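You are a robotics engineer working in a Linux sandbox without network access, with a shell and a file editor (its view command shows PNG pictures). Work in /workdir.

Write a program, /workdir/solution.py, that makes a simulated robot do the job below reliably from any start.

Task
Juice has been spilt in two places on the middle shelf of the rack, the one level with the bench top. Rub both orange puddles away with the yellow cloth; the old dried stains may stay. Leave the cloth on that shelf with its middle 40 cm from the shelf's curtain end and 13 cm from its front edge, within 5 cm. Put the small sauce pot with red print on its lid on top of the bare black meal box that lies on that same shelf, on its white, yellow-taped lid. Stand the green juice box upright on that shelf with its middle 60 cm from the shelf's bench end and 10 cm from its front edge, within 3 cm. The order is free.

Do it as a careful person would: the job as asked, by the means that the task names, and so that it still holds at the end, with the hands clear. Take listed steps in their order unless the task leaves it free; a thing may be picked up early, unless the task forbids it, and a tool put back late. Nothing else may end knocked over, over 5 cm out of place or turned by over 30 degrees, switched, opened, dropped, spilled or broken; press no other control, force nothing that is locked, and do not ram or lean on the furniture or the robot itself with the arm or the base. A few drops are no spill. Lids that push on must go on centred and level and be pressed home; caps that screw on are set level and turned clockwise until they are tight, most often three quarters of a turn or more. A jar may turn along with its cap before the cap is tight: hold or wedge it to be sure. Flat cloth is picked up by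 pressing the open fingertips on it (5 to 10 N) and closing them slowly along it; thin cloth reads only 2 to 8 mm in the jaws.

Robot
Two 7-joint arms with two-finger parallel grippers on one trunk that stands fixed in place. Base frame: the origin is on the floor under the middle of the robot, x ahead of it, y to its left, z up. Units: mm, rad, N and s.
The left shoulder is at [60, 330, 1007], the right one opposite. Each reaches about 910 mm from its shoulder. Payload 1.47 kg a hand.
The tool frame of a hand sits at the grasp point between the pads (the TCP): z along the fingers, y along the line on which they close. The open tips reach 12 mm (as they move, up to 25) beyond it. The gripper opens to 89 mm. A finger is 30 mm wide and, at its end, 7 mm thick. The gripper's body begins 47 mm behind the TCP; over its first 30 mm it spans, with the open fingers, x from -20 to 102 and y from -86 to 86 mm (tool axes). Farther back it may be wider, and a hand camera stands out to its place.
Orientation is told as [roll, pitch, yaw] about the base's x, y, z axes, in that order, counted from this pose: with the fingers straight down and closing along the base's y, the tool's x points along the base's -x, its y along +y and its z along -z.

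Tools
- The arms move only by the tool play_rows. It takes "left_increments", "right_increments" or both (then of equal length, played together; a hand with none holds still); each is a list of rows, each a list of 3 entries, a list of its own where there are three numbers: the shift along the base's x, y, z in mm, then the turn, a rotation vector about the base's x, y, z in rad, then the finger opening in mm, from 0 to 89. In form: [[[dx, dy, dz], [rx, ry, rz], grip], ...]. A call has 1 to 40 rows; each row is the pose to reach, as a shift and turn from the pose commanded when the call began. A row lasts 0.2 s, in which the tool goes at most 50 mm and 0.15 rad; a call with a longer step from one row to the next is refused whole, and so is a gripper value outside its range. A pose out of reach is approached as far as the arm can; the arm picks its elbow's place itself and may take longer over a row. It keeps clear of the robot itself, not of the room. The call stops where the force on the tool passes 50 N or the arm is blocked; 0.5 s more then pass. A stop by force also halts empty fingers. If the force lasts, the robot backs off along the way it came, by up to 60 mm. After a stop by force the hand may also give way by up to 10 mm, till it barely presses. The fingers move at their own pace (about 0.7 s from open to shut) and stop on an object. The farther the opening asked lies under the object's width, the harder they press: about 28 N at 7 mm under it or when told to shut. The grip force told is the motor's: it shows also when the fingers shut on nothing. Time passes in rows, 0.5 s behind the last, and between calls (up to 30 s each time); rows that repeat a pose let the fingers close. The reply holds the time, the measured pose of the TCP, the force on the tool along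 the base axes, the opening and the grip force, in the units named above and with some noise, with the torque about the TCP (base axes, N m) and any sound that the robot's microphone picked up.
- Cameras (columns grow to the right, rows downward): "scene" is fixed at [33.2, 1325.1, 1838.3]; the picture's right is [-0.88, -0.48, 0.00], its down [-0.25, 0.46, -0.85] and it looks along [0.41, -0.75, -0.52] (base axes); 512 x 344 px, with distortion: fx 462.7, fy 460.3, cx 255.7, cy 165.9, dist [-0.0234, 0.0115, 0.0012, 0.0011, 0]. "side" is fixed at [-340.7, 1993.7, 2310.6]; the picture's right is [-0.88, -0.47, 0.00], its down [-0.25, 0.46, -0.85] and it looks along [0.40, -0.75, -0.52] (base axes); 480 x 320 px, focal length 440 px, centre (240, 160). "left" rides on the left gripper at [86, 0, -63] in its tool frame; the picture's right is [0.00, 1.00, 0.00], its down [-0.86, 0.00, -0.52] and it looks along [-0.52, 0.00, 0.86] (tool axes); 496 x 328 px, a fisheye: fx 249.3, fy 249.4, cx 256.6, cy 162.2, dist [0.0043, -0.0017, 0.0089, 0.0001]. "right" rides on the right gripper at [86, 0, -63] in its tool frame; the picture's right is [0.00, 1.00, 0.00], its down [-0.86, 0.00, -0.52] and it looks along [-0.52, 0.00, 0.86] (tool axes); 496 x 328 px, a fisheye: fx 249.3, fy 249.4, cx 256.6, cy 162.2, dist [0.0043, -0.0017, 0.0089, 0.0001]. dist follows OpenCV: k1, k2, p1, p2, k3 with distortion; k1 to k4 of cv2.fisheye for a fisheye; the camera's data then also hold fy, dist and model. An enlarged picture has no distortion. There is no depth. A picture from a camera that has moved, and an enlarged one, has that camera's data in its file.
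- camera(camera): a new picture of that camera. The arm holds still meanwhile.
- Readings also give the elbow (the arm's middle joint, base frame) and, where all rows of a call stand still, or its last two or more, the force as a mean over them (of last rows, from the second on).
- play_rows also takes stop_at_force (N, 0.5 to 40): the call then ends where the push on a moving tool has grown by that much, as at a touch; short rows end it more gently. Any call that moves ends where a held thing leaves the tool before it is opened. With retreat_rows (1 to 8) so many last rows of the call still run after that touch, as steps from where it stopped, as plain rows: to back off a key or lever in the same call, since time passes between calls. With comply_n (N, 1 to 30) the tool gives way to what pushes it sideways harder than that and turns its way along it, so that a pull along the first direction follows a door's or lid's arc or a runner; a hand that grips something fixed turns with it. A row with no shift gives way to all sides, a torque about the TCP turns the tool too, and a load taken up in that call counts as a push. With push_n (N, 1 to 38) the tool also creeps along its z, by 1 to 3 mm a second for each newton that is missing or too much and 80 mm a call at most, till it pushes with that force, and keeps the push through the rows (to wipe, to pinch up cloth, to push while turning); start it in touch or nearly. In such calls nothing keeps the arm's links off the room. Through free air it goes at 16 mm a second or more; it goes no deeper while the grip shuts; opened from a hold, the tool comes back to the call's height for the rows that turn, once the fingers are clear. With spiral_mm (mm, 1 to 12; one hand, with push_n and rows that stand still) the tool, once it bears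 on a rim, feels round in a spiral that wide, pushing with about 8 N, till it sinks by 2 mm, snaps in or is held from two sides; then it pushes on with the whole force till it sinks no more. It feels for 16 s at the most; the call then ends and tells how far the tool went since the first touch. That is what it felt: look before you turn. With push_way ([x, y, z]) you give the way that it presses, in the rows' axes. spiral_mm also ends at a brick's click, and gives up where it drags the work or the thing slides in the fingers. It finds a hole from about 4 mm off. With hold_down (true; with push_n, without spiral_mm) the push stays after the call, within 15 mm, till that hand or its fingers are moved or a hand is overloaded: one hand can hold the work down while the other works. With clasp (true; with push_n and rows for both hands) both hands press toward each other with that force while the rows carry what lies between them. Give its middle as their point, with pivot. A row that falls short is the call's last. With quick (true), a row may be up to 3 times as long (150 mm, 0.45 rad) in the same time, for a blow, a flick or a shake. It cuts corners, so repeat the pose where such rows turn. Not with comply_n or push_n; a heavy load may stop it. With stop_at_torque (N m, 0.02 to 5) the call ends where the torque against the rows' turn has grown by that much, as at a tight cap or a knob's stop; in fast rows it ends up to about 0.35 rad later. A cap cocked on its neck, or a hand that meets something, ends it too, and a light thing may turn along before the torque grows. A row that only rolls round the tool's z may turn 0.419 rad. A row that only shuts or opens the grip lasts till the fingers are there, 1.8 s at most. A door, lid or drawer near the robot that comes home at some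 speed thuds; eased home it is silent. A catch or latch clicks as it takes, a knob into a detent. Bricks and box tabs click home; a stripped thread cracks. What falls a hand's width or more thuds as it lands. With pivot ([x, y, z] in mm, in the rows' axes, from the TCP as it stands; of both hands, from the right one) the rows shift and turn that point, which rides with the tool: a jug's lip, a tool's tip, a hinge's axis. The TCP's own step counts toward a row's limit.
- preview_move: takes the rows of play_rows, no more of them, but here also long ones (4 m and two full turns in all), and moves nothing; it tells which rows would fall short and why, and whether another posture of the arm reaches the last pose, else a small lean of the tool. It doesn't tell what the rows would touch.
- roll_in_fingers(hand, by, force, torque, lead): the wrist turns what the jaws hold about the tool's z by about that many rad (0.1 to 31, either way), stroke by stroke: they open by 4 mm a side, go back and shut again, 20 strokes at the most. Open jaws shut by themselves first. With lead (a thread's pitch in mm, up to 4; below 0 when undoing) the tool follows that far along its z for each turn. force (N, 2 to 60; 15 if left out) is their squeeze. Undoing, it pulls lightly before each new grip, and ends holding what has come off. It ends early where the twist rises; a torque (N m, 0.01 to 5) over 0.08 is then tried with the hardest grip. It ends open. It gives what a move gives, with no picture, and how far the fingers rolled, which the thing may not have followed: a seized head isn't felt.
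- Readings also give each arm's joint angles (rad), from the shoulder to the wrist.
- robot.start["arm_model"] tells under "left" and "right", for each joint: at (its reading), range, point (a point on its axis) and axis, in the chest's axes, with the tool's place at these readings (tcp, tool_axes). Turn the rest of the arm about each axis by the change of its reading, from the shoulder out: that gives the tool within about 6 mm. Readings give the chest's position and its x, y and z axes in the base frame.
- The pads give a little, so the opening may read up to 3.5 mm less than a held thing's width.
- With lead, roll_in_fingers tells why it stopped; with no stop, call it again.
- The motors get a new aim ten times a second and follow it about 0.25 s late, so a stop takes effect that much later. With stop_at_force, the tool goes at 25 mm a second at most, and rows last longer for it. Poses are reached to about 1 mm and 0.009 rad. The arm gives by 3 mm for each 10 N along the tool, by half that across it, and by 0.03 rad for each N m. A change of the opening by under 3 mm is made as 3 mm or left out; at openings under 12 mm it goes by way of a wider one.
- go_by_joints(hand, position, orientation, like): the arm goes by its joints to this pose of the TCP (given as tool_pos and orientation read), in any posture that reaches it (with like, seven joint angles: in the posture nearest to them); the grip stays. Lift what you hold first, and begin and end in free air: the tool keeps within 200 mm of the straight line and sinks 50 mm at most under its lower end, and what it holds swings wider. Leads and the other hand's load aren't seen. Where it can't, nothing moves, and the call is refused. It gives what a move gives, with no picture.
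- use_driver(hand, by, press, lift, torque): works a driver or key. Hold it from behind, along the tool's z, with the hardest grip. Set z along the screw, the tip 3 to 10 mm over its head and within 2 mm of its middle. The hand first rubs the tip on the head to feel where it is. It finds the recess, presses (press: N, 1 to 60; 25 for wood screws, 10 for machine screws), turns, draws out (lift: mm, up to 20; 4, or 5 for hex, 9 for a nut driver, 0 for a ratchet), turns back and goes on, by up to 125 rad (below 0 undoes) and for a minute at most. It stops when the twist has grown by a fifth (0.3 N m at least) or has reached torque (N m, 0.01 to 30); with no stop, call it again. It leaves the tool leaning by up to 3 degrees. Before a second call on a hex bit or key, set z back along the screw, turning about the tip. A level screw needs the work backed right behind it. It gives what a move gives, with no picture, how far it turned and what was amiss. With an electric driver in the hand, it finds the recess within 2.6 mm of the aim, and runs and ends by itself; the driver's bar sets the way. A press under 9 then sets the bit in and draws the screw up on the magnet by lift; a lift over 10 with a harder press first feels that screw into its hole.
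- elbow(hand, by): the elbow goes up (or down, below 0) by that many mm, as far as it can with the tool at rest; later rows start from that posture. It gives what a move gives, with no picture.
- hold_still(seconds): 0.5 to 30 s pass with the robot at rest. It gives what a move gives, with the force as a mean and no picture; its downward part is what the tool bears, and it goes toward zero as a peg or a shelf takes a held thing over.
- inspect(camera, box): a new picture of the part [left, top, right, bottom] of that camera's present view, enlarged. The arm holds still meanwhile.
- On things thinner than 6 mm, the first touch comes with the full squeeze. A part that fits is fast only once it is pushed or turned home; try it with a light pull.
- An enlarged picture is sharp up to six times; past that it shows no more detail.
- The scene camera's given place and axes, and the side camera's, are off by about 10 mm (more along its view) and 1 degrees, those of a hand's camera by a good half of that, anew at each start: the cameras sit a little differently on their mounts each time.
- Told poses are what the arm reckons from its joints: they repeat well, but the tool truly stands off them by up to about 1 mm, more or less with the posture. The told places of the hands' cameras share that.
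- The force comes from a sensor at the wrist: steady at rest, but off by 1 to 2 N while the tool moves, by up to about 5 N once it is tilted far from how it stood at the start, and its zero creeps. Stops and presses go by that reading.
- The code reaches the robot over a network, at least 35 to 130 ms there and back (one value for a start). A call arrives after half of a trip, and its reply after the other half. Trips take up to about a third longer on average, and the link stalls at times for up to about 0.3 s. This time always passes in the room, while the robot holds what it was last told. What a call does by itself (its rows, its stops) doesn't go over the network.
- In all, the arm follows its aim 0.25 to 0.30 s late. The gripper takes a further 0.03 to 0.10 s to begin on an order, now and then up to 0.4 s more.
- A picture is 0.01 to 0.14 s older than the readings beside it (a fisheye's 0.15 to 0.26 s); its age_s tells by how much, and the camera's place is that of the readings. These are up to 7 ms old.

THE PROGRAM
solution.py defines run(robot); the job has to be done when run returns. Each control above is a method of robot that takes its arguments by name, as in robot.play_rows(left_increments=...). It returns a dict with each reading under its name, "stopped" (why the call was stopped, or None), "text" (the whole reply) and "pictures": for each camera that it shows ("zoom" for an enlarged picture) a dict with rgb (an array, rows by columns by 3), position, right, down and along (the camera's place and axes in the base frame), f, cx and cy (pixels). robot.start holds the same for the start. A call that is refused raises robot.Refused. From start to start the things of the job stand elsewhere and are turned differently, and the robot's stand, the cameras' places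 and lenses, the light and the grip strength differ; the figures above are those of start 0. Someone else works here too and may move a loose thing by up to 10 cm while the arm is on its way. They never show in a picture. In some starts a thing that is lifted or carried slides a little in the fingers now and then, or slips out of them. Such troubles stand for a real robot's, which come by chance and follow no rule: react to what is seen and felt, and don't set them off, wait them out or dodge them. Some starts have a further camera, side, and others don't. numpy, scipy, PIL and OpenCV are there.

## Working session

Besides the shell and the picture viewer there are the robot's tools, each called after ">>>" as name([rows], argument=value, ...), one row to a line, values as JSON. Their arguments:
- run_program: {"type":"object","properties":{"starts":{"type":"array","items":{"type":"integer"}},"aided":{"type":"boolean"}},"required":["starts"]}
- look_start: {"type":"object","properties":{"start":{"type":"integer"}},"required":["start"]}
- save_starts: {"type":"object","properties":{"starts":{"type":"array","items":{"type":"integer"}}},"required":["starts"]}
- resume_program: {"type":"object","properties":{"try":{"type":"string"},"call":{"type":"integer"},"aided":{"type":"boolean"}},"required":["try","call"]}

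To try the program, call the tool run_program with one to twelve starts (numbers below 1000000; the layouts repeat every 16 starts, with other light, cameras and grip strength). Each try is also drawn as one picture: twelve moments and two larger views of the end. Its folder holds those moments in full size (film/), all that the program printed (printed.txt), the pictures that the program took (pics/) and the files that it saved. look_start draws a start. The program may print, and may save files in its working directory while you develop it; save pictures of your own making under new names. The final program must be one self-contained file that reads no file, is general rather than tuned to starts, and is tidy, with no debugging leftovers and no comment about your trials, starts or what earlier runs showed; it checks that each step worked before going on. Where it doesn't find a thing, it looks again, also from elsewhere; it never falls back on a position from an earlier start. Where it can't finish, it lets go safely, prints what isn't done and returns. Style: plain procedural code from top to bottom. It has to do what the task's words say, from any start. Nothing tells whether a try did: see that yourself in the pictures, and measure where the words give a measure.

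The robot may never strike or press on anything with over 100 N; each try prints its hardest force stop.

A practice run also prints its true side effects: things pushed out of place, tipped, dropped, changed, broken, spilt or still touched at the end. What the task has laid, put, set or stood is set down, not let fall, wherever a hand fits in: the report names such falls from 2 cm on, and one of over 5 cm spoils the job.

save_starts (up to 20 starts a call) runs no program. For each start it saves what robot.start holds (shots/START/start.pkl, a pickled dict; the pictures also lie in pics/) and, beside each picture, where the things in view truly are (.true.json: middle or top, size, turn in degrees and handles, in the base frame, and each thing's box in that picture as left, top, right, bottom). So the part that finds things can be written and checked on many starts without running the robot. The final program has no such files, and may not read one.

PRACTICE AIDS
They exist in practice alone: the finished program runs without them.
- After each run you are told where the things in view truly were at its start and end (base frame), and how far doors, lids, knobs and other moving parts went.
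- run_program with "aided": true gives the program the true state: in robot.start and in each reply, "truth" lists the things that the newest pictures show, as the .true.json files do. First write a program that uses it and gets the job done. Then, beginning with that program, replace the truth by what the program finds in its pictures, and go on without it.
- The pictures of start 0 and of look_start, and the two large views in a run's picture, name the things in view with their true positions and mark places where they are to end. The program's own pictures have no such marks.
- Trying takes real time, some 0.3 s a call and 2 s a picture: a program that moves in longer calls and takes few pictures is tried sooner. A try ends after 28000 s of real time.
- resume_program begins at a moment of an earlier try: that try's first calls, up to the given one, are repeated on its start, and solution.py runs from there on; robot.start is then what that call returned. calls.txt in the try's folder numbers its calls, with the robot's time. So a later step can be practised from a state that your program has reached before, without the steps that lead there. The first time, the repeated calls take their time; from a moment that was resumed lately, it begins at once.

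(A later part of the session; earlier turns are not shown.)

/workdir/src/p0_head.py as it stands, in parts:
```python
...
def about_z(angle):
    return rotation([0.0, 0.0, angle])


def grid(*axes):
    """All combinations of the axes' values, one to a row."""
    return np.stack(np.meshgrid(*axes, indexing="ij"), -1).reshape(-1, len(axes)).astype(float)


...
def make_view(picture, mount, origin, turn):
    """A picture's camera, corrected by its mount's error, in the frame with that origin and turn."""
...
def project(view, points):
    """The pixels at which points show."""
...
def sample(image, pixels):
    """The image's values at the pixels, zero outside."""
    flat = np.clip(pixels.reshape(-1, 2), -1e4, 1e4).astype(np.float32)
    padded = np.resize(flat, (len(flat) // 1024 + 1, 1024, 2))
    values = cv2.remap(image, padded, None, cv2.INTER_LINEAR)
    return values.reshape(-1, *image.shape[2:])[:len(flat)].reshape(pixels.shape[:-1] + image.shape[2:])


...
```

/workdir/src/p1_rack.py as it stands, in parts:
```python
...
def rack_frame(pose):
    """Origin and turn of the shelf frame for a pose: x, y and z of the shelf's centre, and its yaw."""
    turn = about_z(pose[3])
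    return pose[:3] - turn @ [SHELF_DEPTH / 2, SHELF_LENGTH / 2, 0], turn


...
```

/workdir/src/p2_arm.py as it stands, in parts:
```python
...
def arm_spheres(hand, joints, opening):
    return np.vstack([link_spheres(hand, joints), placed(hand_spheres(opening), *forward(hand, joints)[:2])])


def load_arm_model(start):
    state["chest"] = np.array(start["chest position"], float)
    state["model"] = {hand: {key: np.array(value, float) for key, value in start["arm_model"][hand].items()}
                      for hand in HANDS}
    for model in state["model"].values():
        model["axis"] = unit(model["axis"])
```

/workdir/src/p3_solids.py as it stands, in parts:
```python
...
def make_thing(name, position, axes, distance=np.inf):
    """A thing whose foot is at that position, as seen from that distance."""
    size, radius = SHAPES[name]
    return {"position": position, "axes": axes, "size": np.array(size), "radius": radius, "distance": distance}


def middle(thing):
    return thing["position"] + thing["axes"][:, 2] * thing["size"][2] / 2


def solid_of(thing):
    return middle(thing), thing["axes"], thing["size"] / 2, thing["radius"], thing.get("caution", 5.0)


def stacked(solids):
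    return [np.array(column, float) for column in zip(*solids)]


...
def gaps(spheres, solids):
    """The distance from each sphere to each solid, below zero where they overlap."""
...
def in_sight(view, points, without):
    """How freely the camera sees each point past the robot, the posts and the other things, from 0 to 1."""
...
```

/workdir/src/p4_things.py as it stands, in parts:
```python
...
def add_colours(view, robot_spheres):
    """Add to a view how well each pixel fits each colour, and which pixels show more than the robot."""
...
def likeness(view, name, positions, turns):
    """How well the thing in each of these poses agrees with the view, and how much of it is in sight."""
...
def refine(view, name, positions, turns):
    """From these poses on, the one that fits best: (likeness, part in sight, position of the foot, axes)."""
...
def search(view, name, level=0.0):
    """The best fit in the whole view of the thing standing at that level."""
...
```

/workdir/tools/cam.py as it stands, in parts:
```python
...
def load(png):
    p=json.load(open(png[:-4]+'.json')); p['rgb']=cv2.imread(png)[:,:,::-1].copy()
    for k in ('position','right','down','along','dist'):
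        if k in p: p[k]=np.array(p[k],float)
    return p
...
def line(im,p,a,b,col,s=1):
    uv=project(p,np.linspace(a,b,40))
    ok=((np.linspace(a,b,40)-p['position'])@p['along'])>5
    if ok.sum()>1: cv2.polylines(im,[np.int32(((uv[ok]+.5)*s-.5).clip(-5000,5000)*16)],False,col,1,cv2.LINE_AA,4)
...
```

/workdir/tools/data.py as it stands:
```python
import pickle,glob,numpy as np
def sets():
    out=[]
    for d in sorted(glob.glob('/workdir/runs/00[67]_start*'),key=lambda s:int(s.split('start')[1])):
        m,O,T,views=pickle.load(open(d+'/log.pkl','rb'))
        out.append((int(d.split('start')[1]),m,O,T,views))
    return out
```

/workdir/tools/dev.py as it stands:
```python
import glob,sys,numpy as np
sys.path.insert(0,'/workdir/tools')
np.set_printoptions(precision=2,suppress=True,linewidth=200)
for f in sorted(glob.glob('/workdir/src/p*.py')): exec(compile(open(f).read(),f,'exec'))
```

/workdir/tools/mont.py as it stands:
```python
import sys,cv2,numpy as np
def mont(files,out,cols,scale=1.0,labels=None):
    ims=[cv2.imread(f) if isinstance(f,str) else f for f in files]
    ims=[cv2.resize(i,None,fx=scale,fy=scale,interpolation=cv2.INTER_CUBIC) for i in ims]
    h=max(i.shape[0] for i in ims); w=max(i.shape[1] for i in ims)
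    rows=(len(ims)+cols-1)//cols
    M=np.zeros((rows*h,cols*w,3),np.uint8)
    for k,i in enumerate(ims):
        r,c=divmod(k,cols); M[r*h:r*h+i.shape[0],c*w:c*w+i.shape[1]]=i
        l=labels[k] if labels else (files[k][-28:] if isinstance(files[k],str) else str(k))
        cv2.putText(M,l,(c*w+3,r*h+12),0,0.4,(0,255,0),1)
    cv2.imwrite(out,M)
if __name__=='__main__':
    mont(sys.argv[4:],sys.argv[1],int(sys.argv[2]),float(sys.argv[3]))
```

View /workdir/v/a.png

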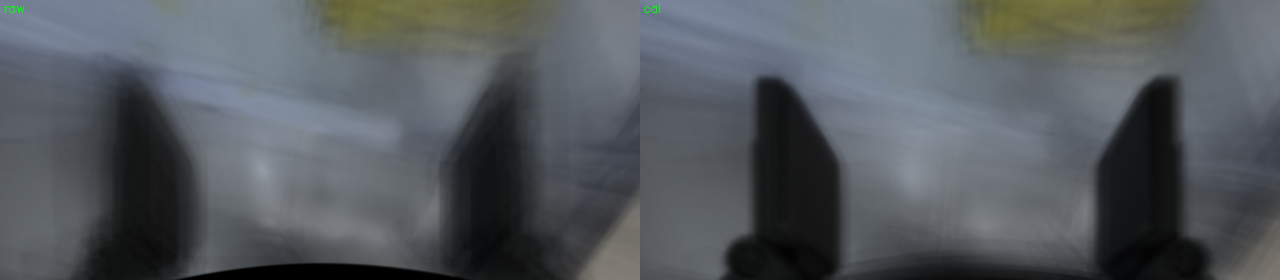

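```bash
cd /workdir && cat > src/p5_notice.py <<'EOF'


# ---------------------------------------------------------------- keeping track of the shelf

CELL = 4.0
CELLS = grid(np.arange(0, SHELF_DEPTH, CELL), np.arange(0, SHELF_LENGTH, CELL), [0]).reshape(
    int(SHELF_DEPTH / CELL), -1, 3) + [CELL / 2, CELL / 2, 0]

# The likeness from which on a fit counts as the thing.
SURE = {"meal box": 0.76, "juice": 0.72, "pot": 0.65, "bag": 0.905}


def disc(radius):
    return cv2.getStructuringElement(cv2.MORPH_ELLIPSE, (2 * radius + 1, 2 * radius + 1))


def blobs(mask, least):
    """The connected parts of a mask of cells that cover at least so many square mm, the largest first."""
    labels, count = ndimage.label(mask)
    parts = [labels == label for label in range(1, count + 1)]
    return sorted((part for part in parts if part.sum() * CELL ** 2 >= least), key=np.sum, reverse=True)


def margin_on(thing, position):
    """How far inside the thing's outline a position lies."""
    return -gaps(np.append(position[:2], [0, 0]), stacked([solid_of({**thing, "size": thing["size"] * [1, 1, 99]})]))[0]


def best_fit(view, name):
    """The best fit of a thing anywhere that it can stand: on the shelf or, the pot, on the meal box."""
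    fits, box = [search(view, name)], state["things"].get("meal box")
    if name == "pot" and box:
        fits = [fit for fit in fits if fit[0] and margin_on(box, fit[2]) < -10]
        raised = search(view, name, box["size"][2])
        fits += [raised] if raised[0] and margin_on(box, raised[2]) > 0 else []
    return max(fits, key=lambda fit: fit[0], default=(0.0, 0.0, None, None))


def notice_thing(view, name):
    """Keep, correct or forget what is known of a thing. True if the view shows it."""
    known, stays, gone = state["things"].get(name), False, False
    if known:
        pose = known["position"][None], known["axes"][None]
        fit = refine(view, name, *pose)
        stays = fit[0] > SURE[name] and np.linalg.norm(fit[2] - known["position"]) < 12
        gone = fit[0] < 0.8 * SURE[name] and likeness(view, name, *pose)[1][0] > 0.8
    if not stays:
        fit = best_fit(view, name)
    score, shown, position, axes = fit
    if score < SURE[name] or shown < 0.78:
        if gone:
            del state["things"][name]
        return stays
    distance = np.linalg.norm(position - view["position"]) / shown
    if not stays or distance < 1.25 * known["distance"] or np.linalg.norm(position - known["position"]) > 8:
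        state["things"][name] = make_thing(name, position, axes, distance)
    return True


def notice_cloth(view):
    """Take the cloth's place and outline from a view that shows all of it. True if this one does."""
    points = CELLS + [0, 0, 16]
    clear = in_sight(view, points, "cloth") > 0.5
    yellow = np.uint8((sample(view["colours"]["cloth"], project(view, points)) > 0.5) & clear)
    yellow = cv2.morphologyEx(cv2.morphologyEx(yellow, cv2.MORPH_OPEN, disc(1)), cv2.MORPH_CLOSE, disc(3))
    for part in blobs(ndimage.binary_fill_holes(yellow), 7000)[:1]:
        border = ndimage.binary_dilation(part, iterations=2) & ~part
        centre = points[part].mean(0) * [1, 1, 0]
        distance = np.linalg.norm(centre - view["position"])
        if clear[border].mean() > 0.85 and distance < 450:
            _, size, angle = cv2.minAreaRect(np.float32(points[part][:, :2]))
            state["things"]["cloth"] = {"position": centre, "axes": about_z(np.radians(angle)), "radius": 20.0,
                                        "size": np.append(size, 28), "distance": distance, "caution": 3.0}
            return True
    return False


def wet_cells(view):
    """Which cells of the shelf are bare in this view, and which of those are orange."""
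    pixels = project(view, CELLS)
    warm, yellow, light = sample(view["tones"], pixels).transpose(2, 0, 1)
    bare = (in_sight(view, CELLS, "cloth") > 0.99) & (np.linalg.norm(CELLS - view["position"], axis=2) < 560)
    bare &= ~cv2.dilate(np.uint8((yellow > 0.75) | (warm < -0.4)), disc(2)).astype(bool)
    bare = ndimage.binary_erosion(bare, iterations=2)
    if not bare.any():
        return bare, bare
    maps = np.dstack([warm, yellow, light])
    weight = np.float32(bare & (warm + yellow < 0.15))
    for _ in range(3):
        local = (cv2.GaussianBlur(maps * weight[..., None], (0, 0), 9)
                 / (cv2.GaussianBlur(weight, (0, 0), 9)[..., None] + 1e-6))
        warmer, yellower, lighter = (maps - local).transpose(2, 0, 1)
        weight = np.float32(bare & (np.abs(warmer + yellower) < 0.12))
    dried = cv2.dilate(np.uint8((warmer + yellower > 0.25) & (lighter < -0.45)), disc(3)).astype(bool)
    return bare, bare & ~dried & (warmer + yellower > 0.17) & (warmer > 0.25 * yellower) & (lighter > -0.35)
EOF
cat > tools/t_wet.py <<'EOF'
from dev import *
from data import sets
from mont import mont
import pickle
cal=pickle.load(open('/workdir/v/cal.pkl','rb')); D=sets(); ims=[];lab=[]
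for s,m,O,T,V in D:
    state['origin'],state['turn']=org,turn=rack_frame(cal[s][0]); load_arm_model({'arm_model':m,'chest position':[0,0,1007]})
    state['things']={}; line=[]
    for i in (3,2,4,5,6,7,8):
        tag,h,r,p=V[i]
        sph=np.vstack([arm_spheres(k,np.array(r[k+'_joint angles']),r[k+'_width']) for k in HANDS])
        v=add_colours(make_view(p,cal[s][1][h],org,turn),sph)
        got=''.join(n[0] if notice_thing(v,n) else '-' for n in LOOKS)+('c' if notice_cloth(v) else '-')
        bare,wet=wet_cells(v)
        line.append(got+' '+','.join('%d'%(b.sum()*16) for b in blobs(wet,100)))
        if i in (2,4) :
            im=sample(v['rgb'].astype(np.float32),project(v,CELLS)); im=im/im[bare].mean()*110; im[~bare]*=.4; im[wet]=[255,0,255]
            ims.append(np.uint8(np.clip(im,0,255))[::-1,::-1,::-1][:,:220].copy()); lab.append('%d'%s)
    err={n:(middle(state['things'][n])-(np.array(T[tn]['centre'])-org)@turn)[:2].round(0).tolist() for n,tn in {'pot':'chilli sauce pot','meal box':'taped box of rice','juice':'juice box','cloth':'cleaning cloth'}.items()}
    print(s,' | '.join(line),list(err.values()),state['things']['bag']['position'][:2].round(0))
mont(ims,'/workdir/v/a.png',6,1.25,lab)
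EOF
cd tools && python3 t_wet.py
```

```text
16 mjpb- 3552 | ----c 4832,3440 | mj--c 4848,3344 | ----c 5152,2720,224 | mjpb- 4848,3520 | mjpb- 3952 | mj--c 5024,3584 [[-1.0, -1.0], [3.0, 0.0], [2.0, 1.0], [12.0, -27.0]] [301. 135.]
17 mjpb- 3376 | ----c 4784,3504 | -j--c 4864,3360 | ----c 5136,2528,272 | mjpb- 4768,3456 | mjpb- 4016 | mjp-c 5024,3568 [[-0.0, 1.0], [1.0, -1.0], [2.0, -1.0], [11.0, -26.0]] [299. 133.]
18 mjpb- 3568 | ----c 4784,3536,144 | mj-bc 4832,3504 | ----c 5184,2976,160 | mjpb- 4672,3552 | mjpb- 4416 | mj--- 4208,3536 [[-1.0, -3.0], [-0.0, 9.0], [2.0, -1.0], [-0.0, -4.0]] [299. 137.]
19 mjpb- 3296 | ----c 4768,3408 | -j--c 5168,3536 | ----c 4896,2064 | mjpb- 4640,3456 | mjpb- 3136 | mjp-c 3952,3632 [[-2.0, -1.0], [1.0, -2.0], [-0.0, -1.0], [20.0, -34.0]] [299. 135.]
20 mjpb- 3456 | mjp-c 4880,3344,224 | mj-bc 4896,3344 | ----c 5216,2288 | mjpb- 5072,3600 | mj-b- 3968 | mjp-c 4992,3568 [[0.0, 1.0], [1.0, 1.0], [2.0, -0.0], [11.0, -15.0]] [300. 136.]
21 mjpb- 3744 | ----c 4704,3376 | -jp-c 5088,3520 | ----c 5008,3216,144 | mjpb- 4864,3600 | mjpb- 3936 | -jp-c 4752,3536 [[-1.0, -0.0], [0.0, -1.0], [1.0, -3.0], [14.0, -26.0]] [298. 139.]
22 mjpb- 2912 | ----c 4928,3488 | mjp-c 4896,3408 | ----c 5008,2192 | mjpb- 4592,3472 | mjpb- 3600 | mjp-c 4752,3568 [[2.0, -1.0], [2.0, -0.0], [3.0, -1.0], [12.0, -29.0]] [300. 138.]
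23 mjpb- 2832 | ----c 4656,3408 | mj--c 4784,3440 | ----c 4896,2272 | mjpb- 4672,3488 | mjpb- 3488 | mjp-c 4928,3552 [[-0.0, -2.0], [3.0, -1.0], [2.0, -1.0], [11.0, -27.0]] [300. 140.]
24 mjpb- 3376 | -j--c 5088,3440,128 | mjpbc 5088,3328 | ----c 5120,3248 | mjpb- 4672,3520 | mjpb- 3904 | mjp-c 4912,3488 [[-0.0, -4.0], [2.0, -3.0], [2.0, -4.0], [16.0, -26.0]] [301. 133.]
25 mj-b- 3312 | --p-c 5344,3632 | -jp-c 4992,3568 | --p-c 5040,3264 | mjpb- 4768,3520 | mjpb- 3936 | mjp-- 4512,3552 [[-0.0, -1.0], [2.0, -0.0], [1.0, -2.0], [-2.0, -6.0]] [297. 138.]
26 mjpb- 3728 | ----c 4816,3328 | -jp-c 4880,3440 | ----c 5008,2224 | mjpb- 4608,3584 | mjpb- 4448 | mjp-c 4512,3376 [[-1.0, 1.0], [1.0, -3.0], [1.0, 1.0], [15.0, -30.0]] [299. 135.]
27 mjpb- 2864 | ----c 5072,3408,272 | -jpbc 5056,3328 | ----c 5104,2272 | mjpb- 4704,3392 | mjpb- 3792 | mjp-c 4560,3488 [[1.0, -2.0], [1.0, -1.0], [3.0, -2.0], [12.0, -19.0]] [297. 140.]
28 mjpb- 3184 | ----c 4736,3440,160 | mj--c 4864,3392 | ----c 4944,1984 | mjpb- 4768,3488 | mjpb- 4032 | mj--c 4960,3584 [[4.0, -6.0], [3.0, -4.0], [3.0, -3.0], [13.0, -13.0]] [300. 139.]
29 mjpb- 3632 | --p-c 4688,3520 | -jp-c 5024,3488 | ----c 4976,2032 | mjpb- 4784,3520 | mjpb- 4128 | -jp-- 4480,3488 [[1.0, -1.0], [1.0, -1.0], [-0.0, -1.0], [-1.0, -2.0]] [301. 140.]
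30 mjpb- 3664 | --p-c 4880,3488,176 | -jp-c 4928,3520 | --p-c 5136,2400 | mjpb- 4672,3504 | mjpb- 4192 | mjp-c 5040,3712 [[6.0, -4.0], [0.0, -3.0], [7.0, -5.0], [16.0, -30.0]] [300. 137.]
31 mjpb- 3680 | ----c 4768,3456 | mj--c 4768,3424 | ----c 5088,2944,112 | mjpb- 4768,3440 | mjpb- 3200 | mj--c 4976,3616 [[-1.0, -1.0], [0.0, 1.0], [1.0, -0.0], [18.0, -27.0]] [298. 142.]
```

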